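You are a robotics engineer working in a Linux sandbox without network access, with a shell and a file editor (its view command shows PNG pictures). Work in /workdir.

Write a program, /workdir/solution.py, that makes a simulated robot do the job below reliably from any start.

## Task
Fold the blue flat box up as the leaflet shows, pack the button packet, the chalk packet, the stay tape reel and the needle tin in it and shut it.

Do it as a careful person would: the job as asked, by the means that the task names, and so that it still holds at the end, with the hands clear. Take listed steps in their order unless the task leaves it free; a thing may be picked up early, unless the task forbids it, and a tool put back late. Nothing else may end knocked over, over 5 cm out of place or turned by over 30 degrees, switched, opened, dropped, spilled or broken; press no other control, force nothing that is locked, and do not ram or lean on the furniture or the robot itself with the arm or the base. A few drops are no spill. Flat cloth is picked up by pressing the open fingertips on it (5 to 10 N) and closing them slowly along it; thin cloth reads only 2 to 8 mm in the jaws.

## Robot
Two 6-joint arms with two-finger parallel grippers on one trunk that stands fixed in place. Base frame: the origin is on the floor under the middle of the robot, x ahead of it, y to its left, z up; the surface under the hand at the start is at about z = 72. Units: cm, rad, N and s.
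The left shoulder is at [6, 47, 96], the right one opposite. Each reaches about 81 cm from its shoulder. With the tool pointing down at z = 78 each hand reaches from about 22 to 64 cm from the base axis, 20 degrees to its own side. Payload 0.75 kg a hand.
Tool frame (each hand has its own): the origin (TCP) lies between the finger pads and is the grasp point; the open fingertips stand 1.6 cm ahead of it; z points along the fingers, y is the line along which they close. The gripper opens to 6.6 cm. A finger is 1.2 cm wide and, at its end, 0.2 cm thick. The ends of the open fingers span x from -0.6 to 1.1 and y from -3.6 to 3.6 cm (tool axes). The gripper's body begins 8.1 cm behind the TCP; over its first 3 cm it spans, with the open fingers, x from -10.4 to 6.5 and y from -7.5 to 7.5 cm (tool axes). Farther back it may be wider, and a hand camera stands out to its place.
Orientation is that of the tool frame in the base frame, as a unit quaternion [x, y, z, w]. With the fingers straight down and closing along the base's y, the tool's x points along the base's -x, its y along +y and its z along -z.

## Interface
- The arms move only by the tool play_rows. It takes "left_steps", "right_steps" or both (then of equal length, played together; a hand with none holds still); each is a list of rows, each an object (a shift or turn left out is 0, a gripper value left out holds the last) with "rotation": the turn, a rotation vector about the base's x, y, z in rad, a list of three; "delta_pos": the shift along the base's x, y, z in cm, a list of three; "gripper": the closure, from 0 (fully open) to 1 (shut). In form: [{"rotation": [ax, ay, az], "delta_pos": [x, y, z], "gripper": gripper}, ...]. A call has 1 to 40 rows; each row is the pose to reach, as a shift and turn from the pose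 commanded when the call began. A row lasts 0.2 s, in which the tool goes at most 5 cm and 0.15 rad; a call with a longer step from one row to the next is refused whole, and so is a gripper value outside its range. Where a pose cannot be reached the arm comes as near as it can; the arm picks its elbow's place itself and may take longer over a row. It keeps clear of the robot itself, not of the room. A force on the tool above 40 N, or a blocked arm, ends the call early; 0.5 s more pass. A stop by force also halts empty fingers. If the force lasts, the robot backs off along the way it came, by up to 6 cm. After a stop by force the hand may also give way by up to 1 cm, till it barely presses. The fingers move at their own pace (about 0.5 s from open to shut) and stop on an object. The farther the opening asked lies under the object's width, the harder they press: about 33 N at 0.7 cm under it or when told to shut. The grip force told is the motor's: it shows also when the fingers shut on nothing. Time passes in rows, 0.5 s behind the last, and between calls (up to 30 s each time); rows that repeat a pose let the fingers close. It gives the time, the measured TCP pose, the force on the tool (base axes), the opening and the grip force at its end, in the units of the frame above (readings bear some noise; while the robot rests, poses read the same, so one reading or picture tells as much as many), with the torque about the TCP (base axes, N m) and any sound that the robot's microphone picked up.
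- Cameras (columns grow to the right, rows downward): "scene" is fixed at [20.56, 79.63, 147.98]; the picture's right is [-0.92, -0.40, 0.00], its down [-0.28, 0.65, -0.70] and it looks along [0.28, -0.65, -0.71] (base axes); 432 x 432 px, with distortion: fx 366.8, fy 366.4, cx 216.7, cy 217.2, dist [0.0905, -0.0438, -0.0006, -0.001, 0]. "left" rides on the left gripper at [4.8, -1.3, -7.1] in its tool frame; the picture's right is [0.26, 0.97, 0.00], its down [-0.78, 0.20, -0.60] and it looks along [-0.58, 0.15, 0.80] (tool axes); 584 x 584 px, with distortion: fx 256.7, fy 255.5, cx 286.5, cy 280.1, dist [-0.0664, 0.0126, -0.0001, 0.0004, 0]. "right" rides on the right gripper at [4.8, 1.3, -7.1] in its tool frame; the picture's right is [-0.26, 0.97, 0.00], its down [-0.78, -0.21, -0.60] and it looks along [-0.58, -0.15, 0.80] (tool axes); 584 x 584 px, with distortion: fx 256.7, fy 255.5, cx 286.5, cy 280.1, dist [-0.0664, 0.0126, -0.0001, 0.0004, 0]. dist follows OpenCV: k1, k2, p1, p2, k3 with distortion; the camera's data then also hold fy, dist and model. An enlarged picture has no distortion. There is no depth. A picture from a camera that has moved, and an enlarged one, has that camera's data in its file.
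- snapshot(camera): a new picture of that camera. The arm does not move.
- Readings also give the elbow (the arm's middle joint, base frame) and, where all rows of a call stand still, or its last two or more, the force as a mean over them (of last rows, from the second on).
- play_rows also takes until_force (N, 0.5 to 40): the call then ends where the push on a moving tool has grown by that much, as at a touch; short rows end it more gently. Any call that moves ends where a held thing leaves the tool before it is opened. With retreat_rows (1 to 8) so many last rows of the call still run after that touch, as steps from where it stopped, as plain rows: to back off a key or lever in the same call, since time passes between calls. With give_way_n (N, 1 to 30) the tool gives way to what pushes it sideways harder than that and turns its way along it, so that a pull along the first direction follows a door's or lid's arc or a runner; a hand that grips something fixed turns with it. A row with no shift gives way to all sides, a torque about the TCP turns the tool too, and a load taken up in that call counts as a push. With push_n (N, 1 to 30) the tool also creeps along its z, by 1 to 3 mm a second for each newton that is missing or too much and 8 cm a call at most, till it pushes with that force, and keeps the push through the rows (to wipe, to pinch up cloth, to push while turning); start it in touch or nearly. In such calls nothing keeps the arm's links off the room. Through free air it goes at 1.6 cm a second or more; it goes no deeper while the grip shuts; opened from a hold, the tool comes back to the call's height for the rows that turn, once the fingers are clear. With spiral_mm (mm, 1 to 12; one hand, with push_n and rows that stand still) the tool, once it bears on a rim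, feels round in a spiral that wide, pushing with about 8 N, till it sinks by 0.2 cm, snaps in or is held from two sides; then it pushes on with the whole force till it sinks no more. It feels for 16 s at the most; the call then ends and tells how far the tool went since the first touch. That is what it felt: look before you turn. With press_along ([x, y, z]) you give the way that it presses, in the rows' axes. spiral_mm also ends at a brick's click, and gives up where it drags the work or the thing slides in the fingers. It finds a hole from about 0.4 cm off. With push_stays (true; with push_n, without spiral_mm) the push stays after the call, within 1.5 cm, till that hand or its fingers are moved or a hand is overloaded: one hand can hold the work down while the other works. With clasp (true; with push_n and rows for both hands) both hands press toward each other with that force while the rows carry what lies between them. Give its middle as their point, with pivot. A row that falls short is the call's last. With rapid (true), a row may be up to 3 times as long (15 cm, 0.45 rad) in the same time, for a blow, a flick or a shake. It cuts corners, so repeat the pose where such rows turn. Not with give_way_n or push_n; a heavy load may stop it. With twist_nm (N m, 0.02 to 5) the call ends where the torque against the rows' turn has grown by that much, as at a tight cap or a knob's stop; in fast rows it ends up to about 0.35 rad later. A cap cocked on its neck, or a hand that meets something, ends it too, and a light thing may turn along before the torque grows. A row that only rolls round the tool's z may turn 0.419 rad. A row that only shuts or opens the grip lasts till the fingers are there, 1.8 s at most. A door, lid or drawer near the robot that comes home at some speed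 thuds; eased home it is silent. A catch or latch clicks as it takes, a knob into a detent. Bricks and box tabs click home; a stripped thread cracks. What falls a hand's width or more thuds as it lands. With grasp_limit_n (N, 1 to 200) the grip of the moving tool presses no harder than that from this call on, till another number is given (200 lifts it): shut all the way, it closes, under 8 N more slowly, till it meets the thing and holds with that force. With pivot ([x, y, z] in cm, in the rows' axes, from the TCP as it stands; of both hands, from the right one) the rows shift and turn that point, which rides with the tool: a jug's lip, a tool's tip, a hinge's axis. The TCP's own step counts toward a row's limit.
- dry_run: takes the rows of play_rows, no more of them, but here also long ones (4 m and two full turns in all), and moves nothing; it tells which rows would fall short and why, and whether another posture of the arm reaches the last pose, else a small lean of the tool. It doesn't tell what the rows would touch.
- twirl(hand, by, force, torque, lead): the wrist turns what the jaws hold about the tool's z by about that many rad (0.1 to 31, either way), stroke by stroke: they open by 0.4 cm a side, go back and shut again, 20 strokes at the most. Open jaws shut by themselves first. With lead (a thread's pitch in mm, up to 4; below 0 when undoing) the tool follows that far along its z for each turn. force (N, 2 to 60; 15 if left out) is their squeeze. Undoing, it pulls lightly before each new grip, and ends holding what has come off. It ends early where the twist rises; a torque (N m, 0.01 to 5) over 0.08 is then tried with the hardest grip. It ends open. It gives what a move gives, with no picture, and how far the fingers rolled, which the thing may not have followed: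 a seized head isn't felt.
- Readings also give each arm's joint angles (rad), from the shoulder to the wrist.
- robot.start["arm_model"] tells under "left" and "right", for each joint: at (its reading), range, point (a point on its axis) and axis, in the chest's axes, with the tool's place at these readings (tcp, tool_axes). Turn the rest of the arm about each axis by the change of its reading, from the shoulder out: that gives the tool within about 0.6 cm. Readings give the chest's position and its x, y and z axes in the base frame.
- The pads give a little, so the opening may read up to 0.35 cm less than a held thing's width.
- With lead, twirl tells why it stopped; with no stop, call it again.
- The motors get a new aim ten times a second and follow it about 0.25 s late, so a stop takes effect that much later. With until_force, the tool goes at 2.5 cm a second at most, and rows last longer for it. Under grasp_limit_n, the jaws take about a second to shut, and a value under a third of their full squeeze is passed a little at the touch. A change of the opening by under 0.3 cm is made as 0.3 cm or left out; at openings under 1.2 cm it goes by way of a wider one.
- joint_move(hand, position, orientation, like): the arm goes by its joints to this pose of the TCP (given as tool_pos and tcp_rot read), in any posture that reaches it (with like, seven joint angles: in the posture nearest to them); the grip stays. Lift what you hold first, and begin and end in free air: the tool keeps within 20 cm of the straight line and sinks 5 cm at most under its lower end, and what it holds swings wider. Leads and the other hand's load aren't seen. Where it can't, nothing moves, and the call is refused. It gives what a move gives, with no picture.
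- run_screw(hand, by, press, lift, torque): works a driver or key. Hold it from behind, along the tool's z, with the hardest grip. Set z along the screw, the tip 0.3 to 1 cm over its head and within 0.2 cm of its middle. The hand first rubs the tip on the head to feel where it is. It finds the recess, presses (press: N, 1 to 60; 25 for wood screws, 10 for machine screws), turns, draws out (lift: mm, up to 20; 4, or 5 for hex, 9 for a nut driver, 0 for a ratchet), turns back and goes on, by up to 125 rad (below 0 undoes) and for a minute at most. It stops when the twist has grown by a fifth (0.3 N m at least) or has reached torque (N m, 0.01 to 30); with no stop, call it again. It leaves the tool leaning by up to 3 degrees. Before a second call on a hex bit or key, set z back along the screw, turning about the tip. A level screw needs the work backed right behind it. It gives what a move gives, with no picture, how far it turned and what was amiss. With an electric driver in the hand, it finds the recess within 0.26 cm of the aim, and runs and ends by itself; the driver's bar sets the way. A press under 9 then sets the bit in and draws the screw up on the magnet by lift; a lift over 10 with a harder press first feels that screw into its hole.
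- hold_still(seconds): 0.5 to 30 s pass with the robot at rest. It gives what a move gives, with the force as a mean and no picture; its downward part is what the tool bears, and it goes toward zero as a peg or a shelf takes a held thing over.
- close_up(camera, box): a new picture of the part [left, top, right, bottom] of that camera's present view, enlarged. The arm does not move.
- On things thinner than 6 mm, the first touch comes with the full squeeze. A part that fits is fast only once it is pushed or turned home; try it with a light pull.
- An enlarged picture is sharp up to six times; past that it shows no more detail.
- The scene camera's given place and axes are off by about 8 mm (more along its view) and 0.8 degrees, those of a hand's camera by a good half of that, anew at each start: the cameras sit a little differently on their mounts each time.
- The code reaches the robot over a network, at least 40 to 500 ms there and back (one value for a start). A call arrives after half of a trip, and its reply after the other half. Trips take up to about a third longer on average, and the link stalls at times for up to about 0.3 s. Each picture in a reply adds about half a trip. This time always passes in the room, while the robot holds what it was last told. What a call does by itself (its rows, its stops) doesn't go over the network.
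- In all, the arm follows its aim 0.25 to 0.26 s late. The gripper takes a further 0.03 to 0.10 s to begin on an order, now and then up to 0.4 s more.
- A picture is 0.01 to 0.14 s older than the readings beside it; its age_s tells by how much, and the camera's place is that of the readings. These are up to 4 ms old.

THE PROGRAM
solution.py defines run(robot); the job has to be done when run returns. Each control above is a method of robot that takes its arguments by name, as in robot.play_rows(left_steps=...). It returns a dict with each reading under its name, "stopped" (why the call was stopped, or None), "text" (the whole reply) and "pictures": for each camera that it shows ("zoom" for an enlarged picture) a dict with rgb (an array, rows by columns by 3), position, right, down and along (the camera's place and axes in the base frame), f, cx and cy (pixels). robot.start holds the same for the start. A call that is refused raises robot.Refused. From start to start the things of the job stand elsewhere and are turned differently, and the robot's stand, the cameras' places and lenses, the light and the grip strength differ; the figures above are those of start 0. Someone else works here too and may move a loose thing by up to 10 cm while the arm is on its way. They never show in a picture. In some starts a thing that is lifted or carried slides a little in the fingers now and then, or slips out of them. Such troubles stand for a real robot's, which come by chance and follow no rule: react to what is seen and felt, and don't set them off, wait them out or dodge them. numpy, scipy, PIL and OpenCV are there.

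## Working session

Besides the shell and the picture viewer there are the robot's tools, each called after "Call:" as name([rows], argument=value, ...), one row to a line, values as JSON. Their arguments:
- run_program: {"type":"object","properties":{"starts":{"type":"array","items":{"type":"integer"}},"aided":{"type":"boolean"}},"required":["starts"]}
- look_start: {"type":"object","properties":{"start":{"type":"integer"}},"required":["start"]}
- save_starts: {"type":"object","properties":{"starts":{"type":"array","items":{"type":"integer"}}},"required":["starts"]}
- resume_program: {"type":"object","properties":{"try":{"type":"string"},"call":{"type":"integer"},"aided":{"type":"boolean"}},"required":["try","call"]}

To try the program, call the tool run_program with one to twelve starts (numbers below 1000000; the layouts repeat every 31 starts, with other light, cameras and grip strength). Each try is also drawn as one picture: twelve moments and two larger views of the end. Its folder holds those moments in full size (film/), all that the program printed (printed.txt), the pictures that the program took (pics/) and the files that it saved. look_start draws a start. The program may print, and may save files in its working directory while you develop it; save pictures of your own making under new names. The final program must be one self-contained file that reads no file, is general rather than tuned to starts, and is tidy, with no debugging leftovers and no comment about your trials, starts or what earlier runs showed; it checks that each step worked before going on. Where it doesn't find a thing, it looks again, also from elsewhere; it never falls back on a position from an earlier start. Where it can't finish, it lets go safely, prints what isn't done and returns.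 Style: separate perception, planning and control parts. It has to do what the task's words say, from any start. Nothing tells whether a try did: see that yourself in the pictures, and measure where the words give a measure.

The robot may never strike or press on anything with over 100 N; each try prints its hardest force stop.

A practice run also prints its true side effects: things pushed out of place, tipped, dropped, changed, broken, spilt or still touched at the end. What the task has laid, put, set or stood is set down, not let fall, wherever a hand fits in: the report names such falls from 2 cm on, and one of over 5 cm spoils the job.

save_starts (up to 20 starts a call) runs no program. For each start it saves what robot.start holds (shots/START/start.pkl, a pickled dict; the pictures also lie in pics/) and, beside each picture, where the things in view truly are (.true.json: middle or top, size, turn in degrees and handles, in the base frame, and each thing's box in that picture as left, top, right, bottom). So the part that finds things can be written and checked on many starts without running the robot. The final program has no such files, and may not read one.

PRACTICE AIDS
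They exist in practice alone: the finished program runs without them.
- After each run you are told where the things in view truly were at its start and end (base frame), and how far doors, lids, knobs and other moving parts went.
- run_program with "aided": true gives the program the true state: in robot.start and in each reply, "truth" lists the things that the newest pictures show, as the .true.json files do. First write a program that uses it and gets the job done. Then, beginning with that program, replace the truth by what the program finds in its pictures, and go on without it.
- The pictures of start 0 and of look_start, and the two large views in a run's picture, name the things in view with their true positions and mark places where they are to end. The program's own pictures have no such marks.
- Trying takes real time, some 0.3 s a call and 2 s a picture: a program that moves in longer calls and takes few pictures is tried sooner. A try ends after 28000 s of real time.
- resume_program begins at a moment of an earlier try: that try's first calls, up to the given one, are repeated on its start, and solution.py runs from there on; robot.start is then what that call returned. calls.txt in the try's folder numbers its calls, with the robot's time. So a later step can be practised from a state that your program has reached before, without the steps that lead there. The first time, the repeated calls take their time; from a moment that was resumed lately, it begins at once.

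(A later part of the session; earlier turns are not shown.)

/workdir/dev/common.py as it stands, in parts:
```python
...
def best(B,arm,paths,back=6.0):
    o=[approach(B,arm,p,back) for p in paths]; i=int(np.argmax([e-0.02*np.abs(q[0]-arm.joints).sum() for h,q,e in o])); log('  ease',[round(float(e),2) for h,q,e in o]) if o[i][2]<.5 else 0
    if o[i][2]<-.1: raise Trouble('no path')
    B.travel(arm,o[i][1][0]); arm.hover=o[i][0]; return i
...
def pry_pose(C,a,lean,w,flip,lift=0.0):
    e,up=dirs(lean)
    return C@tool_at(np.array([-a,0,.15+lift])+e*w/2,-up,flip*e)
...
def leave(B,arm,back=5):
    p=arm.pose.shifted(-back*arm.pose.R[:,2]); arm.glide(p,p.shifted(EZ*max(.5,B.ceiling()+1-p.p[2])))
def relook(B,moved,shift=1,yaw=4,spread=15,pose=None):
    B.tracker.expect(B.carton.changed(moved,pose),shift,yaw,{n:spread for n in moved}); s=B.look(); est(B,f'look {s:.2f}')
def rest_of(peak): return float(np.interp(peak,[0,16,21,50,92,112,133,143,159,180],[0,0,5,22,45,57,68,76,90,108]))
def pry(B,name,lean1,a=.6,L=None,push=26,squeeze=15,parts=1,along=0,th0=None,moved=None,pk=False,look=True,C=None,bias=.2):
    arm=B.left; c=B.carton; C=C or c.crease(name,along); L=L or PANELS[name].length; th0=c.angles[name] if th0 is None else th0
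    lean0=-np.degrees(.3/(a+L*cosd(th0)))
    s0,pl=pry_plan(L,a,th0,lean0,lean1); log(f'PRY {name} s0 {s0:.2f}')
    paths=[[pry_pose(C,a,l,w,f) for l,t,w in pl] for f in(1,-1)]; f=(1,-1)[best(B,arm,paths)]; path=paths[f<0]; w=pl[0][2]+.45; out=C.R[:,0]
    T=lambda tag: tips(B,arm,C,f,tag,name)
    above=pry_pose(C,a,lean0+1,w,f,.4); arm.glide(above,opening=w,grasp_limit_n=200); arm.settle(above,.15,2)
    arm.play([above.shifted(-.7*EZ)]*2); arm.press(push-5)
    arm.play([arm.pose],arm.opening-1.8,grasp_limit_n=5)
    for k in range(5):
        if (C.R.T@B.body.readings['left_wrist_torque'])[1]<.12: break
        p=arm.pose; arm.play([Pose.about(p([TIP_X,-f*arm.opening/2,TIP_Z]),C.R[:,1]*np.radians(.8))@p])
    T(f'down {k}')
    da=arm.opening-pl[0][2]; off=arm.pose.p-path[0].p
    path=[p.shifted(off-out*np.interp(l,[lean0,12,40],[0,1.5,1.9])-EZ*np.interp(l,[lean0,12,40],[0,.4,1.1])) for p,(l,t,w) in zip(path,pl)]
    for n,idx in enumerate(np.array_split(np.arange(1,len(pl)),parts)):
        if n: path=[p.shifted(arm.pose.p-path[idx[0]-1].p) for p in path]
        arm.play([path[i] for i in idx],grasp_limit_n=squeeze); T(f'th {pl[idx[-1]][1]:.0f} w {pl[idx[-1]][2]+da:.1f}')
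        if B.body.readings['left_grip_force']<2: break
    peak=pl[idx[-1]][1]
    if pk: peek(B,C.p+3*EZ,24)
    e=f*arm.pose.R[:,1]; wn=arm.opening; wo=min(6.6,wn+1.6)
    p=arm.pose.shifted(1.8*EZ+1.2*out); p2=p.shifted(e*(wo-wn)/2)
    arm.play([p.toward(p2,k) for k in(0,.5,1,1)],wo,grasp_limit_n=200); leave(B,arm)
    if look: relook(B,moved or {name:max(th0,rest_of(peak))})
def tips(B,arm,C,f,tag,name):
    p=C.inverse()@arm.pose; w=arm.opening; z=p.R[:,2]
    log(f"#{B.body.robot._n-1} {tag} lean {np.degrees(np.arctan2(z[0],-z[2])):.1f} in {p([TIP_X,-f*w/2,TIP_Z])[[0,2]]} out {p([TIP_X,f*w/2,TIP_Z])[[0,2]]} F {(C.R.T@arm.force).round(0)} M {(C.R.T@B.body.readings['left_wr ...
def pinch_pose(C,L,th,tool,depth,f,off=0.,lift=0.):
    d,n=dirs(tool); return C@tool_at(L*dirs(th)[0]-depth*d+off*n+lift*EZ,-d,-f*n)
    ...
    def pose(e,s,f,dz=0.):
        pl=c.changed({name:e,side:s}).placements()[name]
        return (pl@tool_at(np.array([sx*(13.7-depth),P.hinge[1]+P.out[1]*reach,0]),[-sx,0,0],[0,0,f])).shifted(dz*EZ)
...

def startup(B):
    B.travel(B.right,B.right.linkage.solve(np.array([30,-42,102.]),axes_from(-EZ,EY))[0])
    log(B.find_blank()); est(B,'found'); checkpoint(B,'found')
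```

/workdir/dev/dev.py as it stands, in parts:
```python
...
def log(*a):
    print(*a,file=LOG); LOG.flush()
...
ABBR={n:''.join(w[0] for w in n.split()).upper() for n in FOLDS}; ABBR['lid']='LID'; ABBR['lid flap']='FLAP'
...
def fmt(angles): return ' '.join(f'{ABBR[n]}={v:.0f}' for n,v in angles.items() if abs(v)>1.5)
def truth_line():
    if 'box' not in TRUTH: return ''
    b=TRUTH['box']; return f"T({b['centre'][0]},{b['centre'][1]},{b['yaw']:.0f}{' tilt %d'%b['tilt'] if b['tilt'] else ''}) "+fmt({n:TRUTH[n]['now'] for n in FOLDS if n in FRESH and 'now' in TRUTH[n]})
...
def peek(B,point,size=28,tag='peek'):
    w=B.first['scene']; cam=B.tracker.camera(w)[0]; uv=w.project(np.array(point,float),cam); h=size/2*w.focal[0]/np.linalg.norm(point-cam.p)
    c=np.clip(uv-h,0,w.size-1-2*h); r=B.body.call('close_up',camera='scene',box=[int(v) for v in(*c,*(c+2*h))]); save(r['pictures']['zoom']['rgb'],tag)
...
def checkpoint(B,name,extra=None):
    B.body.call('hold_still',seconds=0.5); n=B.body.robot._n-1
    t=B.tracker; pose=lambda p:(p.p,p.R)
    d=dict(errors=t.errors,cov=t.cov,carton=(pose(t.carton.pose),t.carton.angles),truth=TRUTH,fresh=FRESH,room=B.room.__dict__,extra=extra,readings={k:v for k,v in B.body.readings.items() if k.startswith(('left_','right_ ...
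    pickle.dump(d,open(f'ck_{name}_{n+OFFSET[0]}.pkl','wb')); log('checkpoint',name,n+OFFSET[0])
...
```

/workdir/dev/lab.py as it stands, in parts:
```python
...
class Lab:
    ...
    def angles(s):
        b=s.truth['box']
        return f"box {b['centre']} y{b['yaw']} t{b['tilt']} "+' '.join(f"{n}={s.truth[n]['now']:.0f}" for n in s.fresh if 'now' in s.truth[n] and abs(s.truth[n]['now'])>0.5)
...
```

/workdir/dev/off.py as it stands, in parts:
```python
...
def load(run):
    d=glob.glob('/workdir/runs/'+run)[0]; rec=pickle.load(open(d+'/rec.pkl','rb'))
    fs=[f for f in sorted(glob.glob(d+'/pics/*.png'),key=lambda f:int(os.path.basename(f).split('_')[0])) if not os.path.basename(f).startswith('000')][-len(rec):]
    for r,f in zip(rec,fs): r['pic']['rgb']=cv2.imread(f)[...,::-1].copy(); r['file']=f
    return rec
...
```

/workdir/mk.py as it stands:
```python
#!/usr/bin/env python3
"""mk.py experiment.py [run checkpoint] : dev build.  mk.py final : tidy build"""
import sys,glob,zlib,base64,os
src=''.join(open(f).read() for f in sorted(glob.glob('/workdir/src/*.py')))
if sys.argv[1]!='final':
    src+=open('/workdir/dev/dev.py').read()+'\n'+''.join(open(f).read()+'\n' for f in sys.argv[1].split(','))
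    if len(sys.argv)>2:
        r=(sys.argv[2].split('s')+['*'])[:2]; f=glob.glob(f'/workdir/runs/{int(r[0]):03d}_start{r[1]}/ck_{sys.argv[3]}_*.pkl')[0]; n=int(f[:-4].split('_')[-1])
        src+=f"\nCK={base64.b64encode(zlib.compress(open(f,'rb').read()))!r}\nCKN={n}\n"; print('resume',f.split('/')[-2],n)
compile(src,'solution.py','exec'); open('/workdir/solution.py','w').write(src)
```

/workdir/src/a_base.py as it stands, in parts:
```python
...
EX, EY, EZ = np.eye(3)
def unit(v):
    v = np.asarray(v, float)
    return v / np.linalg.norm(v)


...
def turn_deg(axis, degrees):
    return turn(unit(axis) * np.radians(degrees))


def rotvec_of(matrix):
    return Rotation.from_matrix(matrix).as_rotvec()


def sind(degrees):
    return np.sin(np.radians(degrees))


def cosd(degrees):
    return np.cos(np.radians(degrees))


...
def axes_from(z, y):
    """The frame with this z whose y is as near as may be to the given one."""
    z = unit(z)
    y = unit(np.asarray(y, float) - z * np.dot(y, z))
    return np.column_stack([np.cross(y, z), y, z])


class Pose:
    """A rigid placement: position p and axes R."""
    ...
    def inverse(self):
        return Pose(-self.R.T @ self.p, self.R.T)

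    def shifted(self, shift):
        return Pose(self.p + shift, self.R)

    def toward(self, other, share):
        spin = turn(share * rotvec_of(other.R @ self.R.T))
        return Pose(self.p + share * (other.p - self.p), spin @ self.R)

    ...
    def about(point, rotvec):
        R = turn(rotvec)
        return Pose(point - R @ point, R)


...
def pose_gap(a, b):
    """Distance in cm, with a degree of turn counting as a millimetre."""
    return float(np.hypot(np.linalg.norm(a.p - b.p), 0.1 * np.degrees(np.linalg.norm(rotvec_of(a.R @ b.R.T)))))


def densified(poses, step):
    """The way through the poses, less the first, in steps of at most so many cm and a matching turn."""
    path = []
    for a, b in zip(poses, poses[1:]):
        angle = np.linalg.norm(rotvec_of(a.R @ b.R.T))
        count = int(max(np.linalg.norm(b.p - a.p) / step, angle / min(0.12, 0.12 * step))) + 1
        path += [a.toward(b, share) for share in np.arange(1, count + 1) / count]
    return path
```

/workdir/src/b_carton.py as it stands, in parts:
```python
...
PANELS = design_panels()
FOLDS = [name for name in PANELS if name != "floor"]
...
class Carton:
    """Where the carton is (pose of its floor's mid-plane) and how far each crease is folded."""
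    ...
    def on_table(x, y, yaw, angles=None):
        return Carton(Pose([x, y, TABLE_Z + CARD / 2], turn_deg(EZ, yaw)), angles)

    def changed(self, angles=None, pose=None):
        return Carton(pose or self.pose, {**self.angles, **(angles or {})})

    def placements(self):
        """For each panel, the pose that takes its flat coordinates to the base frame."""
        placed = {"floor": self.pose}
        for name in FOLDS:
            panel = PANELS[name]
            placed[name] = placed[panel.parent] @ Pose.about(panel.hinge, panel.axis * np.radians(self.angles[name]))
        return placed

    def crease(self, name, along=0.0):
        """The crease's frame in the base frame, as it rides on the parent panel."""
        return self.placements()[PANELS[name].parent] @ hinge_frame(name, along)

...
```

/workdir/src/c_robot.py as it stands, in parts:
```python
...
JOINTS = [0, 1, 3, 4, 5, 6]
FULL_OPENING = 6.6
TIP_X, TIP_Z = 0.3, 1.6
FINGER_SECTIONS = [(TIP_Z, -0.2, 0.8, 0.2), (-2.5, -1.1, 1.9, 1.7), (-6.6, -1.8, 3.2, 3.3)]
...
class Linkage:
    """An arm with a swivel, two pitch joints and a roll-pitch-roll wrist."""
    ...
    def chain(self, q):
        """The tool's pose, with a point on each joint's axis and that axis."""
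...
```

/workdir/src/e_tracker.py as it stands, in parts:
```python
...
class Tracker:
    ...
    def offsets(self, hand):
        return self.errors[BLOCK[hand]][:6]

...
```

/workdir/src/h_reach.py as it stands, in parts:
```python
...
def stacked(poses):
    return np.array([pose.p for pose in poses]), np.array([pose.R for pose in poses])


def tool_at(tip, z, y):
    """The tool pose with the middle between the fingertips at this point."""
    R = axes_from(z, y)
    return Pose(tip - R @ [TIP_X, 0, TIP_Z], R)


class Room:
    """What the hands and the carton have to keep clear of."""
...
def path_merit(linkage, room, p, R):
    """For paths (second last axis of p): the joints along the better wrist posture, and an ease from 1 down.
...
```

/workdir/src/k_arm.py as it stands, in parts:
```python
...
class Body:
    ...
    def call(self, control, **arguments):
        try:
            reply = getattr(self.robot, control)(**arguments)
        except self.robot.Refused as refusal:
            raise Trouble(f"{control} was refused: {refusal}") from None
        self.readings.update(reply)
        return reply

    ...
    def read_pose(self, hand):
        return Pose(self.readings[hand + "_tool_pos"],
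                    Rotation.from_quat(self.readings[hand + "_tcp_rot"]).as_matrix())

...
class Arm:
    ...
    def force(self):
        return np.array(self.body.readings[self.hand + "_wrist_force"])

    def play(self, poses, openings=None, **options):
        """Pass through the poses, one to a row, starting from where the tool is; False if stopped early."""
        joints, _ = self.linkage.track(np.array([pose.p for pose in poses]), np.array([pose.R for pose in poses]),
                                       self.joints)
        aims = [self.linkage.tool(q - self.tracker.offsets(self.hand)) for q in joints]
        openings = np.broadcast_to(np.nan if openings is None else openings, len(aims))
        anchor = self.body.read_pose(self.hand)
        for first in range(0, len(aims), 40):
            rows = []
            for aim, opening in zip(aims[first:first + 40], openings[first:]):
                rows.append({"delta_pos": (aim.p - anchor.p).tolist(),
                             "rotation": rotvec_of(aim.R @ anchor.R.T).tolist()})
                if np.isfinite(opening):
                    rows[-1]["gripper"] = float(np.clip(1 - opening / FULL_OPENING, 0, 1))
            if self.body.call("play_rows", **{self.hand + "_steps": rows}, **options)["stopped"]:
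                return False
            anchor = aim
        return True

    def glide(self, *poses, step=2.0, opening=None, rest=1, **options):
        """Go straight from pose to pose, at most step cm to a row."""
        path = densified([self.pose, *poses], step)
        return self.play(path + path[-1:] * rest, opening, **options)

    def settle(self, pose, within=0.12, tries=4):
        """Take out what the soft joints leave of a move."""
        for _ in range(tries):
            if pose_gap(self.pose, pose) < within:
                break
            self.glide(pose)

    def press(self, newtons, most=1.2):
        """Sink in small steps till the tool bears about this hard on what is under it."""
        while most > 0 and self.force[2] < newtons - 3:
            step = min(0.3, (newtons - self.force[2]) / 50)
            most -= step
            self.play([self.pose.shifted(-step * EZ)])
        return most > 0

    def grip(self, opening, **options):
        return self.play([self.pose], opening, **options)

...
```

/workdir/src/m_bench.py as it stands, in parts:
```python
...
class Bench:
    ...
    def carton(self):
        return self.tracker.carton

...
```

```bash
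cd /workdir; python - <<'E'
s=open('src/k_arm.py').read()
a=s.index("    def press(self"); b=s.index("    def grip(self")
s=s[:a]+'''    def loaded(self, force):
        """The pose to command so that the tool, held where it is, pushes with this much more force."""
        tool, points, axes = self.linkage.chain(self.joints)
        torques = np.cross(axes, tool.p - points) @ np.asarray(force) / 100
        return self.linkage.tool(self.joints + torques / JOINT_STIFFNESS) @ tool.inverse() @ self.pose

    def press(self, newtons):
        """Bear this hard straight down on what the tool touches; False if it finds nothing to bear on."""
        for _ in range(5):
            missing = newtons - self.force[2]
            if missing < 2.5:
                return True
            touching = self.force[2] > 7
            self.play([self.loaded(-missing * EZ) if touching else self.pose.shifted(-0.25 * EZ)] * 2)
        return False

'''+s[b:]
open('src/k_arm.py','w').write(s)
s=open('src/c_robot.py').read()
s=s.replace("FULL_OPENING = 6.6\n","JOINT_STIFFNESS = np.array([45.0, 265.0, 227.0, 30.0, 45.0, 10.0])\nFULL_OPENING = 6.6\n")
open('src/c_robot.py','w').write(s)
s=open('dev/common.py').read()
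a=s.index("def pry(B"); b=s.index("def tips(")
s=s[:a]+'''def pry(B,name,top=40,a=.6,push=25,N=(8,9,10,10,10),stage=8.4,along=0,inward=0.):
    arm=B.left; c=B.carton; C=c.crease(name,along); L=PANELS[name].length; th0=c.angles[name]; w=a+L*cosd(th0); l0=-np.degrees(.3/w); I=C.inverse(); ay=C.R[:,1]
    f=(1,-1)[best(B,arm,[[pry_pose(C,a,l,w,f) for l in(l0,top/2,top)] for f in(1,-1)])]
    above=pry_pose(C,a,l0+1.3,w+.45,f,.4); arm.glide(above,opening=w+.45,grasp_limit_n=200); arm.settle(above,.15,2)
    tip=lambda s:arm.pose([TIP_X,s*f*arm.opening/2,TIP_Z]); M=lambda:B.body.readings['left_wrist_torque']@ay; g=lambda:B.body.readings['left_grip_force']
    arm.play([above.shifted(-.65*EZ)]*2); arm.press(push); x0=I(tip(-1))[0]
    arm.play([arm.pose],arm.opening-1.8,grasp_limit_n=5)
    for k in range(5):
        if M()<.12: break
        arm.play([Pose.about(tip(-1),ay*np.radians(.8))@arm.pose])
    tr=[f"PRY {ABBR[name]} {th0:.0f} in {x0:.2f}>{I(tip(-1))[[0,2]]} out {I(tip(1))[[0,2]]} k{k} M {M():.2f} F {(C.R.T@arm.force).round()} g{g():.0f}:"]
    p0=arm.pose; piv=tip(-1); w0=arm.opening; l=0; peak=th0; n=0
    while l<top:
        ls=np.linspace(l,l+stage,int(stage/8.5)+2)[1:]; l+=stage
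        arm.play([Pose.about(piv,-ay*np.radians(x))@p0 for x in ls],w0-1.8,grasp_limit_n=N[min(n,len(N)-1)]); n+=1
        tr.append(f"{TRUTH[name]['now']:.0f}/g{g():.0f}/{arm.opening-w0:.2f}/{arm.force[2]:.0f}/{I(tip(-1))[0]:.1f}")
        if arm.opening<w0-.8: break
        o=I(tip(1)); peak=np.degrees(np.arctan2(o[2]+.15+L*sind(th0)*0,o[0]))+th0
    log(' '.join(tr))
    arm.play([arm.loaded(EZ*arm.force[2]).shifted(.3*EZ)]*2); e=f*arm.pose.R[:,1]; p=arm.pose.shifted(.5*EZ+.5*e); arm.play([p,p],min(6.6,arm.opening+1.2),grasp_limit_n=200); leave(B,arm)
    relook(B,{name:max(th0,rest_of(peak))})
'''+s[b:]
open('dev/common.py','w').write(s)
E
cat > dev/x.py <<'E'
def experiment(B):
    for name in('right side','left side'):
        for k in range(4):
            pry(B,name)
            if B.carton.angles[name]>14: break
E
./mk.py dev/common.py,dev/x.py 25s7 found
```

```text
resume 025_start7 17
```

Call:
resume_program(try="025_start7", call=17, aided=true)

```text
start 7: the program ran to its end; ended at 50 s after 13 calls; force stops 0; side effects: trim box is still touched; trim box right side is still touched; picture: runs/029_start7/film.png
truly, at the start (base frame, cm): blue flat box middle [35.7, 26.9, 72.1], turned -66.0 degrees; button packet middle [38.6, -11.1, 73.6], turned -164.0 degrees; blue flat box inside top [35.9, 26.9, 72.3], turned -66.0 degrees; chalk packet middle [32.7, -21.7, 73.6], turned -164.0 degrees; stay tape reel middle [30.3, -13.5, 73.6], turned -164.0 degrees; needle tin middle [40.9, -19.4, 73.6], turned -164.0 degrees; trimmings board middle [35.6, -16.4, 72.4], turned -164.0 degrees; blue flat box right side middle [40.5, 16.4, 72.1], turned to 0.0 degrees (shut 90.0, open 0.0); blue flat box right front ear middle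 [31.4, 12.3, 72.1], turned to -0.0 degrees (shut 90.0, open 0.0); blue flat box right back ear middle [49.3, 20.4, 72.1], turned to 0.0 degrees (shut 90.0, open 0.0); blue flat box front wall middle [26.8, 22.8, 72.1], turned to -0.0 degrees (shut 90.0, open 0.0); blue flat box wall top middle [24.4, 21.7, 72.1], turned to -0.0 degrees (shut 90.0, open 0.0); blue flat box back wall middle [44.7, 30.9, 72.1], turned to -0.0 degrees (shut 90.0, open 0.0); blue flat box inner wall middle [22.0, 20.6, 72.1], turned to 0.0 degrees (shut 90.0, open 0.0); blue flat box right lid wing middle [57.7, 25.3, 72.1], turned to 0.0 degrees (shut 90.0, open 0.0); blue flat box left side middle [31.0, 37.4, 72.1], turned to 0.0 degrees (shut 90.0, open 0.0)
truly, at the end (base frame, cm): blue flat box middle [35.8, 26.8, 72.1], turned -66.0 degrees; button packet middle [38.6, -11.1, 73.6], turned -164.0 degrees; blue flat box inside top [36.0, 26.9, 72.3], turned -66.0 degrees; chalk packet middle [32.7, -21.7, 73.6], turned -164.0 degrees; stay tape reel middle [30.3, -13.5, 73.6], turned -164.0 degrees; needle tin middle [40.9, -19.4, 73.6], turned -164.0 degrees; blue flat box right side middle [40.5, 16.4, 72.5], turned to 8.2 degrees (shut 90.0, open 0.0); blue flat box right back ear middle [49.4, 20.4, 72.5], turned to 0.0 degrees (shut 90.0, open 0.0); blue flat box right front ear middle [31.4, 12.3, 72.5], turned to 0.0 degrees (shut 90.0, open 0.0); blue flat box back wall middle [44.7, 30.9, 72.1], turned to 0.0 degrees (shut 90.0, open 0.0); blue flat box front wall middle [26.9, 22.8, 72.2], turned to 0.0 degrees (shut 90.0, open 0.0); blue flat box wall top middle [24.4, 21.7, 72.2], turned to -0.0 degrees (shut 90.0, open 0.0); blue flat box inner wall middle [22.0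, 20.6, 72.2], turned to -0.0 degrees (shut 90.0, open 0.0); blue flat box right lid wing middle [57.7, 25.2, 72.2], turned to 0.0 degrees (shut 90.0, open 0.0); blue flat box lid middle [53.1, 34.7, 72.2], turned to -0.0 degrees (shut 90.0, open 0.0); blue flat box left side middle [31.1, 37.3, 72.2], turned to -0.0 degrees (shut 90.0, open 0.0)
truly, parts that move: blue flat box right side turns from 90 (shut) to 0 (open) degrees: 0 at the start, 0 to 8.2 on the way, 8.2 at the end; blue flat box right front ear turns from 90 (shut) to 0 (open) degrees: -0 at the start, -0 to -0 on the way, 0 at the end; blue flat box right back ear turns from 90 (shut) to 0 (open) degrees: 0 at the start, 0 to 0 on the way, 0 at the end; blue flat box front wall turns from 90 (shut) to 0 (open) degrees: -0 at the start, -0 to -0 on the way, 0 at the end; blue flat box wall top turns from 90 (shut) to 0 (open) degrees: -0 at the start, -0 to -0 on the way, -0 at the end; blue flat box back wall turns from 90 (shut) to 0 (open) degrees: -0 at the start, -0 to -0 on the way, 0 at the end; blue flat box inner wall turns from 90 (shut) to 0 (open) degrees: 0 at the start, 0 to 0 on the way, -0 at the end; blue flat box right lid wing turns from 90 (shut) to 0 (open) degrees: 0 at the start, 0 to 0 on the way, 0 at the end
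```

```bash
cd /workdir; ./sheet.py v_
```

```text
  ease [-3.0, 0.17]
Traceback (most recent call last):
  File "solution.py", line 1068, in run
    try: experiment(B)
         ~~~~~~~~~~^^^
  File "solution.py", line 1166, in experiment
    pry(B,name)
    ~~~^^^^^^^^
  File "solution.py", line 1111, in pry
    arm.play([Pose.about(piv,-ay*np.radians(x))@p0 for x in ls],w0-1.8,grasp_limit_n=N[min(n,len(N)-1)]); n+=1
    ~~~~~~~~^^^^^^^^^^^^^^^^^^^^^^^^^^^^^^^^^^^^^^^^^^^^^^^^^^^^^^^^^^^^^^^^^^^^^^^^^^^^^^^^^^^^^^^^^^^^
  File "solution.py", line 865, in play
    if self.body.call("play_rows", **{self.hand + "_steps": rows}, **options)["stopped"]:
       ~~~~~~~~~~~~~~^^^^^^^^^^^^^^^^^^^^^^^^^^^^^^^^^^^^^^^^^^^^^^^^^^^^^^^^
  File "solution.py", line 1010, in _logged
    r=_call(self,control,**a)
  File "solution.py", line 812, in call
    raise Trouble(f"{control} was refused: {refusal}") from None
<run_path>.Trouble: play_rows was refused: row 1 steps farther than a row can; nothing moved

end #13 clock 49.0 real 35

/workdir/runs/029_start7 0
```

```bash
cd /workdir; python - <<'E'
s=open('src/k_arm.py').read()
old=s[s.index("        aims = [self.linkage.tool"):s.index("    def glide(")]
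new='''        anchor = last = self.body.read_pose(self.hand)
        aims = []
        for q, opening in zip(joints, np.broadcast_to(np.nan if openings is None else openings, len(poses))):
            aim = self.linkage.tool(q - self.tracker.offsets(self.hand))
            aims += [(pose, opening) for pose in densified([last, aim], ROW_SHIFT, ROW_TURN)]
            last = aim
        for first in range(0, len(aims), 40):
            rows = []
            for aim, opening in aims[first:first + 40]:
                rows.append({"delta_pos": (aim.p - anchor.p).tolist(),
                             "rotation": rotvec_of(aim.R @ anchor.R.T).tolist()})
                if np.isfinite(opening):
                    rows[-1]["gripper"] = float(np.clip(1 - opening / FULL_OPENING, 0, 1))
            if self.body.call("play_rows", **{self.hand + "_steps": rows}, **options)["stopped"]:
                return False
            anchor = aim
        return True

'''
s=s.replace(old,new); open('src/k_arm.py','w').write(s)
s=open('src/c_robot.py').read()
s=s.replace("FULL_OPENING = 6.6\n","ROW_SHIFT, ROW_TURN = 4.8, 0.145\nFULL_OPENING = 6.6\n"); open('src/c_robot.py','w').write(s)
s=open('src/a_base.py').read()
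s=s.replace("def densified(poses, step):","def densified(poses, step, turn_step=None):").replace("angle / min(0.12, 0.12 * step))) + 1","angle / (turn_step or min(0.12, 0.12 * step)))) + 1")
open('src/a_base.py','w').write(s)
E
./mk.py dev/common.py,dev/x.py 25s7 found
```

```text
resume 025_start7 17
```

Call:
resume_program(try="025_start7", call=17, aided=true)

```text
start 7: the program ran to its end; ended at 196 s after 105 calls; force stops 0; side effects: none; picture: runs/030_start7/film.png
truly, at the start (base frame, cm): blue flat box middle [35.7, 26.9, 72.1], turned -66.0 degrees; button packet middle [38.6, -11.1, 73.6], turned -164.0 degrees; blue flat box inside top [35.9, 26.9, 72.3], turned -66.0 degrees; chalk packet middle [32.7, -21.7, 73.6], turned -164.0 degrees; stay tape reel middle [30.3, -13.5, 73.6], turned -164.0 degrees; needle tin middle [40.9, -19.4, 73.6], turned -164.0 degrees; trimmings board middle [35.6, -16.4, 72.4], turned -164.0 degrees; blue flat box right side middle [40.5, 16.4, 72.1], turned to 0.0 degrees (shut 90.0, open 0.0); blue flat box right front ear middle [31.4, 12.3, 72.1], turned to -0.0 degrees (shut 90.0, open 0.0); blue flat box right back ear middle [49.3, 20.4, 72.1], turned to 0.0 degrees (shut 90.0, open 0.0); blue flat box front wall middle [26.8, 22.8, 72.1], turned to -0.0 degrees (shut 90.0, open 0.0); blue flat box wall top middle [24.4, 21.7, 72.1], turned to -0.0 degrees (shut 90.0, open 0.0); blue flat box back wall middle [44.7, 30.9, 72.1], turned to -0.0 degrees (shut 90.0, open 0.0); blue flat box inner wall middle [22.0, 20.6, 72.1], turned to 0.0 degrees (shut 90.0, open 0.0); blue flat box right lid wing middle [57.7, 25.3, 72.1], turned to 0.0 degrees (shut 90.0, open 0.0); blue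 flat box left side middle [31.0, 37.4, 72.1], turned to 0.0 degrees (shut 90.0, open 0.0)
truly, at the end (base frame, cm): blue flat box middle [36.9, 24.6, 72.2], turned -63.0 degrees; button packet middle [38.6, -11.1, 73.6], turned -164.0 degrees; blue flat box inside top [37.0, 24.6, 72.3], turned -63.0 degrees; chalk packet middle [32.7, -21.7, 73.6], turned -164.0 degrees; stay tape reel middle [30.3, -13.5, 73.6], turned -164.0 degrees; needle tin middle [40.9, -19.4, 73.6], turned -164.0 degrees; blue flat box front wall middle [28.2, 20.1, 72.2], turned to 0.0 degrees (shut 90.0, open 0.0); blue flat box wall top middle [25.8, 18.9, 72.2], turned to -0.0 degrees (shut 90.0, open 0.0); blue flat box left front ear middle [22.9, 30.1, 73.1], turned to 0.0 degrees (shut 90.0, open 0.0); blue flat box inner wall middle [23.4, 17.7, 72.2], turned to -0.0 degrees (shut 90.0, open 0.0); blue flat box left side middle [31.8, 34.6, 73.2], turned to 25.0 degrees (shut 90.0, open 0.0); blue flat box right front ear middle [33.2, 9.8, 72.2], turned to 0.0 degrees (shut 90.0, open 0.0); blue flat box right side middle [42.1, 14.3, 72.2], turned to 0.3 degrees (shut 90.0, open 0.0); blue flat box back wall middle [45.6, 29.0, 72.2], turned to 0.0 degrees (shut 90.0, open 0.0); blue flat box left back ear middle [40.4, 39.0, 73.1], turned to 0.0 degrees (shut 90.0, open 0.0); blue flat box right back ear middle [50.7, 18.7, 72.2], turned to 0.0 degrees (shut 90.0, open 0.0)
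truly, parts that move: blue flat box right side turns from 90 (shut) to 0 (open) degrees: 0 at the start, 0 to 8.6 on the way, 0.3 at the end; blue flat box right front ear turns from 90 (shut) to 0 (open) degrees: -0 at the start, -0 to -0 on the way, 0 at the end; blue flat box right back ear turns from 90 (shut) to 0 (open) degrees: 0 at the start, 0 to 0 on the way, 0 at the end; blue flat box front wall turns from 90 (shut) to 0 (open) degrees: -0 at the start, -0 to -0 on the way, 0 at the end; blue flat box wall top turns from 90 (shut) to 0 (open) degrees: -0 at the start, -0 to -0 on the way, -0 at the end; blue flat box back wall turns from 90 (shut) to 0 (open) degrees: -0 at the start, -0 to -0 on the way, 0 at the end; blue flat box inner wall turns from 90 (shut) to 0 (open) degrees: 0 at the start, 0 to 0 on the way, -0 at the end; blue flat box right lid wing turns from 90 (shut) to 0 (open) degrees: 0 at the start, 0 to 0 on the way, 0 at the end
```

```bash
cd /workdir; ./sheet.py v_
```

```text
  ease [-3.0, 0.17]
PRY RS -0 in -0.63>[-0.1   0.12] out [ 4.74 -0.16] k2 M 0.11 F [-6. -3. 23.] g4: 8/g9/-0.04/27/-0.1 0/g2/-1.25/25/0.3
#18 look 0.93 E(35.9,26.6,-64.8)  | T(36.3,26.1,-65) 
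  ease [-2.9, 0.15]
PRY RS -1 in -0.46>[-0.4  0.1] out [ 4.7  -0.16] k2 M -0.13 F [-5. -2. 25.] g6: 1/g1/-0.08/30/-0.4 0/g2/-1.48/34/-0.2
#34 look 0.95 E(36.3,26.0,-63.9)  | T(36.7,25.5,-64) 
  ease [-2.84, 0.11]
PRY RS -0 in -0.53>[-0.45  0.12] out [ 4.77 -0.16] k2 M -0.30 F [-9. -2. 26.] g2: 9/g9/-0.16/30/-0.3 0/g1/-1.33/28/-0.0
#52 look 0.95 E(36.7,25.3,-63.4)  | T(37.1,24.8,-64) 
  ease [-2.77, 0.09]
PRY RS -1 in -0.71>[-0.61  0.11] out [ 4.76 -0.17] k1 M -0.24 F [-9. -2. 24.] g3: 8/g6/-0.12/28/-0.5 0/g2/-1.75/29/0.0
#67 look 0.94 E(37.0,24.6,-62.5)  | T(37.4,24.1,-63) 
PRY LS -0 in -0.93>[-0.79  0.09] out [ 4.58 -0.21] k1 M -0.64 F [-1. -1. 28.] g3: 9/g5/-0.04/23/-0.8 20/g8/-0.12/23/-0.7 29/g7/-0.19/24/-0.8 12/g0/-1.48/18/-0.1
#86 look 0.97 E(36.5,25.1,-62.9) LS=12 | T(36.9,24.7,-63) LS=12
PRY LS 12 in -0.61>[-0.57  0.13] out [ 4.49 -0.19] k2 M -1.09 F [ 2.  1. 32.] g2: 20/g9/-0.27/22/-0.4 29/g7/-0.35/21/-0.3 38/g9/-0.70/18/0.0 45/g8/-0.74/12/0.0 54/g9/-0.82/11/0.0
   ! 101 play_rows stopped in row 2 (left hand): the held thing left the tool; the commanded pose is now the measured one []
#105 look 0.91 E(36.4,25.0,-62.8) LS=24 | T(36.9,24.6,-63) LS=25
end #105 clock 195.1 real 254

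/workdir/runs/030_start7 0
```

```bash
cd /workdir; python - <<'E'
s=open('src/k_arm.py').read()
a=s.index("    def press(self"); b=s.index("    def grip(self")
s=s[:a]+'''    def press(self, force, within=2.5):
        """Bear down on what the tool touches till it pushes back with this force; False if it does not."""
        for _ in range(6):
            missing = force - self.force
            if np.linalg.norm(missing) < within:
                return True
            self.play([self.loaded(-0.8 * missing) if self.force[2] > 7 else self.pose.shifted(-0.25 * EZ)] * 2)
        return False

'''+s[b:]
open('src/k_arm.py','w').write(s)
s=open('dev/common.py').read()
s=s.replace("N=(8,9,10,10,10),stage=8.4,along=0,inward=0.)","N=(6,7,8,8,8),stage=8.2,along=0,inward=6.)")
s=s.replace("arm.press(push); x0=","want=push*EZ+inward*C.R[:,0]; arm.press(want,3.5); x0=")
s=s.replace("arm.play([Pose.about(tip(-1),ay*np.radians(.8))@arm.pose])\n","arm.play([Pose.about(tip(-1),ay*np.radians(.8))@arm.loaded(.6*(arm.force-want))])\n")
s=s.replace("""        ls=np.linspace(l,l+stage,int(stage/8.5)+2)[1:]; l+=stage
        arm.play([Pose.about(piv,-ay*np.radians(x))@p0 for x in ls],w0-1.8,grasp_limit_n=N[min(n,len(N)-1)]); n+=1""","""        p0=arm.loaded(.6*(arm.force-want)); piv=tip(-1); l+=stage
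        arm.play([Pose.about(piv,-ay*np.radians(stage))@p0],w0-1.8,grasp_limit_n=N[min(n,len(N)-1)]); n+=1""")
s=s.replace("{arm.force[2]:.0f}/{I(tip(-1))[0]:.1f}","{arm.force@C.R[:,0]:.0f},{arm.force[2]:.0f}/{I(tip(-1))[0]:.1f}")
open('dev/common.py','w').write(s)
E
./mk.py dev/common.py,dev/x.py 25s7 found
```

```text
resume 025_start7 17
```

Call:
resume_program(try="025_start7", call=17, aided=true)

```text
start 7: the program ran to its end; ended at 118 s after 54 calls; force stops 0; side effects: none; picture: runs/031_start7/film.png
truly, at the start (base frame, cm): blue flat box middle [35.7, 26.9, 72.1], turned -66.0 degrees; button packet middle [38.6, -11.1, 73.6], turned -164.0 degrees; blue flat box inside top [35.9, 26.9, 72.3], turned -66.0 degrees; chalk packet middle [32.7, -21.7, 73.6], turned -164.0 degrees; stay tape reel middle [30.3, -13.5, 73.6], turned -164.0 degrees; needle tin middle [40.9, -19.4, 73.6], turned -164.0 degrees; trimmings board middle [35.6, -16.4, 72.4], turned -164.0 degrees; blue flat box right side middle [40.5, 16.4, 72.1], turned to 0.0 degrees (shut 90.0, open 0.0); blue flat box right front ear middle [31.4, 12.3, 72.1], turned to -0.0 degrees (shut 90.0, open 0.0); blue flat box right back ear middle [49.3, 20.4, 72.1], turned to 0.0 degrees (shut 90.0, open 0.0); blue flat box front wall middle [26.8, 22.8, 72.1], turned to -0.0 degrees (shut 90.0, open 0.0); blue flat box wall top middle [24.4, 21.7, 72.1], turned to -0.0 degrees (shut 90.0, open 0.0); blue flat box back wall middle [44.7, 30.9, 72.1], turned to -0.0 degrees (shut 90.0, open 0.0); blue flat box inner wall middle [22.0, 20.6, 72.1], turned to 0.0 degrees (shut 90.0, open 0.0); blue flat box right lid wing middle [57.7, 25.3, 72.1], turned to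 0.0 degrees (shut 90.0, open 0.0); blue flat box left side middle [31.0, 37.4, 72.1], turned to 0.0 degrees (shut 90.0, open 0.0)
truly, at the end (base frame, cm): blue flat box middle [35.8, 27.4, 72.1], turned -66.0 degrees; button packet middle [38.6, -11.1, 73.6], turned -164.0 degrees; blue flat box inside top [35.9, 27.5, 72.3], turned -66.0 degrees; chalk packet middle [32.7, -21.7, 73.6], turned -164.0 degrees; stay tape reel middle [30.3, -13.5, 73.6], turned -164.0 degrees; needle tin middle [40.9, -19.4, 73.6], turned -164.0 degrees; blue flat box front wall middle [26.9, 23.4, 72.2], turned to 0.0 degrees (shut 90.0, open 0.0); blue flat box wall top middle [24.4, 22.3, 72.2], turned to -0.0 degrees (shut 90.0, open 0.0); blue flat box inner wall middle [22.0, 21.2, 72.2], turned to -0.0 degrees (shut 90.0, open 0.0); blue flat box left front ear middle [21.9, 33.7, 72.8], turned to 0.0 degrees (shut 90.0, open 0.0); blue flat box left side middle [31.0, 37.8, 72.8], turned to 16.3 degrees (shut 90.0, open 0.0); blue flat box right front ear middle [31.4, 13.0, 73.0], turned to 0.0 degrees (shut 90.0, open 0.0); blue flat box right side middle [40.5, 17.1, 73.0], turned to 21.2 degrees (shut 90.0, open 0.0); blue flat box back wall middle [44.7, 31.5, 72.2], turned to 0.0 degrees (shut 90.0, open 0.0); blue flat box left back ear middle [39.9, 41.8, 72.8], turned to 0.0 degrees (shut 90.0, open 0.0); blue flat box right back ear middle [49.3, 21.1, 73.0], turned to 0.0 degrees (shut 90.0, open 0.0)
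truly, parts that move: blue flat box right side turns from 90 (shut) to 0 (open) degrees: 0 at the start, 0 to 47.6 on the way, 21.2 at the end; blue flat box right front ear turns from 90 (shut) to 0 (open) degrees: -0 at the start, -0 to -0 on the way, 0 at the end; blue flat box right back ear turns from 90 (shut) to 0 (open) degrees: 0 at the start, 0 to 0 on the way, 0 at the end; blue flat box front wall turns from 90 (shut) to 0 (open) degrees: -0 at the start, -0 to 0.1 on the way, 0 at the end; blue flat box wall top turns from 90 (shut) to 0 (open) degrees: -0 at the start, -0 to -0 on the way, -0 at the end; blue flat box back wall turns from 90 (shut) to 0 (open) degrees: -0 at the start, -0 to -0 on the way, 0 at the end; blue flat box inner wall turns from 90 (shut) to 0 (open) degrees: 0 at the start, 0 to 0 on the way, -0 at the end; blue flat box right lid wing turns from 90 (shut) to 0 (open) degrees: 0 at the start, 0 to 0 on the way, 0 at the end
```

```bash
cd /workdir; ./sheet.py v_
```

```text
  ease [-3.0, 0.17]
PRY RS -0 in -0.80>[-0.72  0.12] out [ 4.78 -0.16] k0 M -0.23 F [ 6. -0. 23.] g5: 10/g7/-0.08/9,26/-0.7 18/g6/-0.12/4,25/-0.7 3/g0/-1.64/-2,26/-0.7
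#17 look 0.92 E(35.6,27.4,-64.9) RS=2 | T(36.0,27.0,-65) RS=3
  ease [-2.98, 0.17]
PRY RS 2 in -0.92>[-0.8  0.1] out [ 4.65 -0.17] k0 M -0.53 F [ 3. -2. 24.] g5: 12/g7/-0.16/10,26/-0.8 21/g5/-0.20/6,26/-0.8 30/g6/-0.27/5,24/-0.8 39/g7/-0.35/4,24/-0.8 48/g6/-0.58/7,22/-0.8
   ! 30 play_rows stopped in row 2 (left hand): the held thing left the tool; the commanded pose is now the measured one []
#34 look 0.92 E(35.2,28.2,-65.8) RS=22 | T(35.6,27.7,-66) RS=21
PRY LS -0 in -0.68>[-0.63  0.11] out [ 4.47 -0.21] k2 M -1.09 F [ 7.  0. 32.] g2: 8/g7/-0.20/6,22/-0.5 16/g5/-0.23/4,22/-0.6 25/g8/-0.31/4,22/-0.6 33/g7/-0.35/5,24/-0.6 40/g5/-0.70/7,19/-0.2
   ! 50 play_rows stopped in row 2 (left hand): the held thing left the tool; the commanded pose is now the measured one []
#54 look 0.94 E(35.3,27.9,-65.3) LS=15 RS=22 | T(35.8,27.4,-66) LS=16 RS=21
end #54 clock 117.0 real 143

/workdir/runs/031_start7 0
```

```bash
cd /workdir
cat dev/off.py; cat > tmp/map.py <<'E'
import pickle,glob
exec(''.join(open(f).read() for f in sorted(glob.glob('/workdir/src/*.py'))))
exec(open('/workdir/dev/common.py').read())
np.set_printoptions(precision=1,suppress=True,linewidth=190)
am,ch=pickle.load(open('/workdir/runs/028_start7/model.pkl','rb')); L=Linkage(am['left'],np.array(ch)); room=Room(); room.far=200
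print(np.degrees([L.low,L.high]),L.shoulder)
rad=unit([1,-.5,0])
for nm,lo,hi,r0 in(('side',45,138,4.7),('wall',40,150,8)):
  print(nm,np.arange(0,181,20))
  for r in range(26,60,4):
    row=[]
    for a in range(0,181,20):
        C=Pose(np.r_[L.shoulder[:2],72.15]+r*rad,turn_deg(EZ,a)@axes_from(EZ,np.cross(EZ,rad)))
        row.append(max(path_merit(L,room,*stacked([pinch_pose(C,r0,t,t,1.7,f) for t in np.linspace(lo,hi,20)]))[1] for f in(1,-1)))
    print(r,np.array(row))
E
python tmp/map.py
```

```text
import pickle,glob,os,sys,time,json
for f in sorted(glob.glob('/workdir/src/*.py')): exec(compile(open(f).read(),f,'exec'))
np.set_printoptions(precision=2, suppress=True, linewidth=170)
def load(run):
    d=glob.glob('/workdir/runs/'+run)[0]; rec=pickle.load(open(d+'/rec.pkl','rb'))
    fs=[f for f in sorted(glob.glob(d+'/pics/*.png'),key=lambda f:int(os.path.basename(f).split('_')[0])) if not os.path.basename(f).startswith('000')][-len(rec):]
    for r,f in zip(rec,fs): r['pic']['rgb']=cv2.imread(f)[...,::-1].copy(); r['file']=f
    return rec
def truth_carton(T):
    b=T['box']; return Carton.on_table(*b['centre'][:2],b['yaw'],{n:T[n]['now'] for n in FOLDS if n in T})
def draw(pic,cam,carton,k=1):
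    im=cv2.resize((pic.rgb*(1-.35*pic.hidden[...,None])+np.array([40,0,0])*pic.hidden[...,None]).astype('u1'),None,fx=k,fy=k,interpolation=cv2.INTER_CUBIC); ch,pts,J,e=edge_evidence(pic,cam,carton,3)
    for uv,m in zip(pic.project(pts,cam),e): cv2.circle(im,tuple(int(v) for v in ((uv+.5)*k-.5)*16),16,(255,255,0) if abs(m)<2.5 else (255,0,0),-1,cv2.LINE_AA,4)
    return im
[[-175. -104.    2. -175. -105. -175.]
 [ 175.   70.  178.  175.  126.  175.]] [ 6. 47. 96.]
side [  0  20  40  60  80 100 120 140 160 180]
26 [-1.4 -1.7 -1.7 -1.2 -0.1  0.7  0.8  0.5 -0.5 -1.4]
30 [-1.5 -0.5 -0.5 -0.   0.5  1.   0.9  0.6 -0.3 -0.2]
34 [ 0.5 -0.1  0.5  0.5  1.   0.9  0.7  0.5 -0.   0.3]
38 [ 0.1  0.1  0.3  0.6  0.8  0.8  0.5  0.2  0.  -0. ]
42 [-0.4 -0.3 -0.   0.3  0.6  0.6  0.2 -0.2 -0.6 -0.9]
46 [-0.8 -0.9 -0.9 -0.1  0.4  0.3 -0.2 -0.9 -0.9 -0.9]
50 [-1.2 -1.1 -0.8 -0.9  0.  -0.1 -0.9 -0.9 -1.2 -1.3]
54 [-1.7 -1.6 -1.3 -0.8 -0.6 -0.9 -0.9 -1.4 -1.8 -1.9]
58 [-2.3 -2.2 -1.8 -1.3 -0.8 -0.9 -1.4 -2.  -2.3 -2.4]
wall [  0  20  40  60  80 100 120 140 160 180]
26 [-2.5 -2.9 -2.8 -2.2 -0.8  0.2  0.7  0.5 -1.2 -1.8]
30 [-1.3 -1.7 -1.6 -1.  -0.5  0.8  0.5  0.3 -0.2 -1.1]
34 [-0.5 -0.5 -0.5 -0.5  0.1  0.6  0.3 -0.1 -0.3 -0.4]
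38 [-0.5 -0.5 -0.5 -0.5  0.8  0.4 -0.  -0.6 -1.  -1. ]
42 [-0.8 -0.8 -0.6  0.1  0.5  0.2 -0.5 -1.  -1.  -1. ]
46 [-1.1 -1.1 -0.8 -0.5  0.2 -0.1 -1.  -1.1 -1.5 -1.6]
50 [-1.7 -1.6 -1.2 -0.8 -0.2 -0.7 -1.  -1.7 -2.1 -2.2]
54 [-2.3 -2.2 -1.8 -1.2 -0.8 -1.  -1.5 -2.2 -2.6 -2.7]
58 [-2.9 -2.8 -2.4 -1.7 -0.9 -1.2 -2.  -2.8 -3.2 -3.3]
```

```bash
cd /workdir
python - <<'E'
s=open('dev/common.py').read()
a=s.index("def pinch_pose("); b=s.index("def startup(")
s=s[:a]+'''def morph(*cartons,step=6.):
    out=[cartons[0]]
    for a,b in zip(cartons,cartons[1:]):
        n=int(max([abs(a.angles[k]-b.angles[k]) for k in FOLDS]+[10*pose_gap(a.pose,b.pose)*.6])/step)+1
        out+=[Carton(a.pose.toward(b.pose,t),{k:a.angles[k]+t*(b.angles[k]-a.angles[k]) for k in FOLDS}) for t in np.arange(1,n+1)/n]
    return out
class Hold:
    def __init__(s,name,edge,inward,depth): s.name,s.edge,s.inward,s.depth=name,np.array([*edge,0.]),unit([*inward,0.]),depth
    def pose(s,c,f): return c.placements()[s.name]@tool_at(s.edge+s.depth*s.inward,s.inward,f*EZ)
    def point(s,c): return c.placements()[s.name](s.edge)
def end_hold(name,depth,along=0):
    P=PANELS[name]; return Hold(name,(P.hinge+P.length*P.out+along*P.axis)[:2],-P.out[:2],depth)
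def ear_hold(name,depth=2.,reach=3.4):
    P=PANELS[name]; sx=np.sign(P.hinge[0]); return Hold(name,(sx*13.7,P.hinge[1]+P.out[1]*reach),(-sx,0),depth)
def take(B,hold,states,w=2.2):
    arm=B.left; c=B.carton
    def entry(f):
        p=hold.pose(states[0],f); tilt=np.linalg.norm(rotvec_of(p.R@hold.pose(c,f).R.T)); extra=hold.depth*np.tan(tilt)
        return p.shifted(hold.point(c)-hold.point(states[0])+f*p.R[:,1]*extra/2),extra
    f=(1,-1)[best(B,arm,[[entry(f)[0]]+[hold.pose(s,f) for s in states] for f in(1,-1)],back=hold.depth+3)]; e,extra=entry(f); w+=extra; hold.f=f
    pre=e.shifted(-(hold.depth+.8)*e.R[:,2]); arm.glide(arm.hover,pre,opening=w,grasp_limit_n=200); arm.settle(pre,.15,2); arm.glide(e,step=1)
    p=hold.pose(states[0],f).shifted(.1*EZ)
    if extra>.2:
        up=p.shifted(f*p.R[:,1]*(w/2-.15)); arm.play([e.toward(up,k) for k in(.33,.66,1)]+[up.toward(p,k) for k in(.33,.66,1,1,1)],[w]*3+[w*.66,w*.33,0,0,0])
    else: arm.play([p]*3,0)
    B.lift=.1; log(f"TAKE {ABBR[hold.name]} f{f} w {arm.opening} F {arm.force.round()}")
def follow(B,hold,states,bear=5,stage=5,show=True):
    arm=B.left; R=B.carton.pose.R
    for idx in np.array_split(np.arange(1,len(states)),max(1,round((len(states)-1)/stage))):
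        path=[hold.pose(states[i],hold.f).shifted(B.lift*EZ) for i in idx]
        ok=arm.play(path+path[-1:])
        if show: log(f"#{B.body.robot._n-1}  aim {fmt({k:v for k,v in states[idx[-1]].angles.items() if abs(v-states[0].angles[k])>.1})} lift {B.lift:.1f} F {(R.T@arm.force).round()} M {(R.T@B.body.readings['left_wrist_torque']).round(2)} w {arm.opening} | {truth_line()}")
        if not ok: return False
        if bear is not None: B.lift+=np.clip((arm.force[2]-bear)/30,-.3,.4)
    return True
def release(B,hold,w=2.2):
    arm=B.left; arm.play([arm.pose]*3,w); leave(B,arm,hold.depth+1.5)
def bend(B,hold,angles,first=None,last=None,bear=5,pk=False,look=True):
    c=B.carton; s0=c.changed(first or {}); s1=s0.changed(angles); rest={k:max(c.angles[k],rest_of(v)) for k,v in angles.items()}
    s2=c.changed({**rest,**(last or {})}); out=morph(s0,s1); take(B,hold,out); follow(B,hold,out,bear)
    if pk: peek(B,hold.point(s1),30)
    follow(B,hold,morph(s1,s2),bear,stage=20,show=False); release(B,hold)
    if look: relook(B,{**{k:c.angles[k] for k in first or {}},**rest},1.5,8)
def carry(B,hold,x,y,yaw):
    c=B.carton; g=c.changed(pose=Carton.on_table(x,y,yaw).pose); st=morph(c,g); take(B,hold,st); B.lift=.3; follow(B,hold,st,None,40,False); release(B,hold); relook(B,{},1.5,8,pose=g.pose)
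def fold_side(B,name):
    for k in range(5):
        if B.carton.angles[name]>14: break
        pry(B,name,32 if B.carton.angles[name]>5 else 40)
    if B.carton.angles[name]<40: bend(B,end_hold(name,1.7),{name:100},{name:45},{name:48})
    bend(B,end_hold(name,3.2),{name:141})
'''+s[b:]
s=s.replace("[0,16,21,50,92,112,133,143,159,180],[0,0,5,22,45,57,68,76,90,108]","[0,13,136,159,180],[0,0,70,90,108]")
open('dev/common.py','w').write(s)
E
cat > dev/x.py <<'E'
def experiment(B):
    arm=B.left; c=B.carton; p=tool_at(c.pose([0,0,.15]),-EZ,c.pose.R[:,1]); best(B,arm,[[p]]); arm.glide(arm.hover,p.shifted(.3*EZ),opening=3); arm.play([p.shifted(-.3*EZ)]*2); arm.press(25*EZ)
    t=unit(np.cross(EZ,p.p-arm.linkage.shoulder))
    for s in(1.5,1,-3,-1,1.5): arm.play([arm.pose.shifted(t*s*k) for k in(.5,1,1)]); log('drag',s,round(arm.force@t,1),arm.force[2],truth_line())
    leave(B,arm); relook(B,{})
    fold_side(B,'right side'); checkpoint(B,'sides')
    n='left front ear'; bend(B,ear_hold(n),{n:150},{'left side':62},pk=True)
E
./mk.py dev/common.py,dev/x.py 20 carried
```

```text
resume 020_start19 82
```

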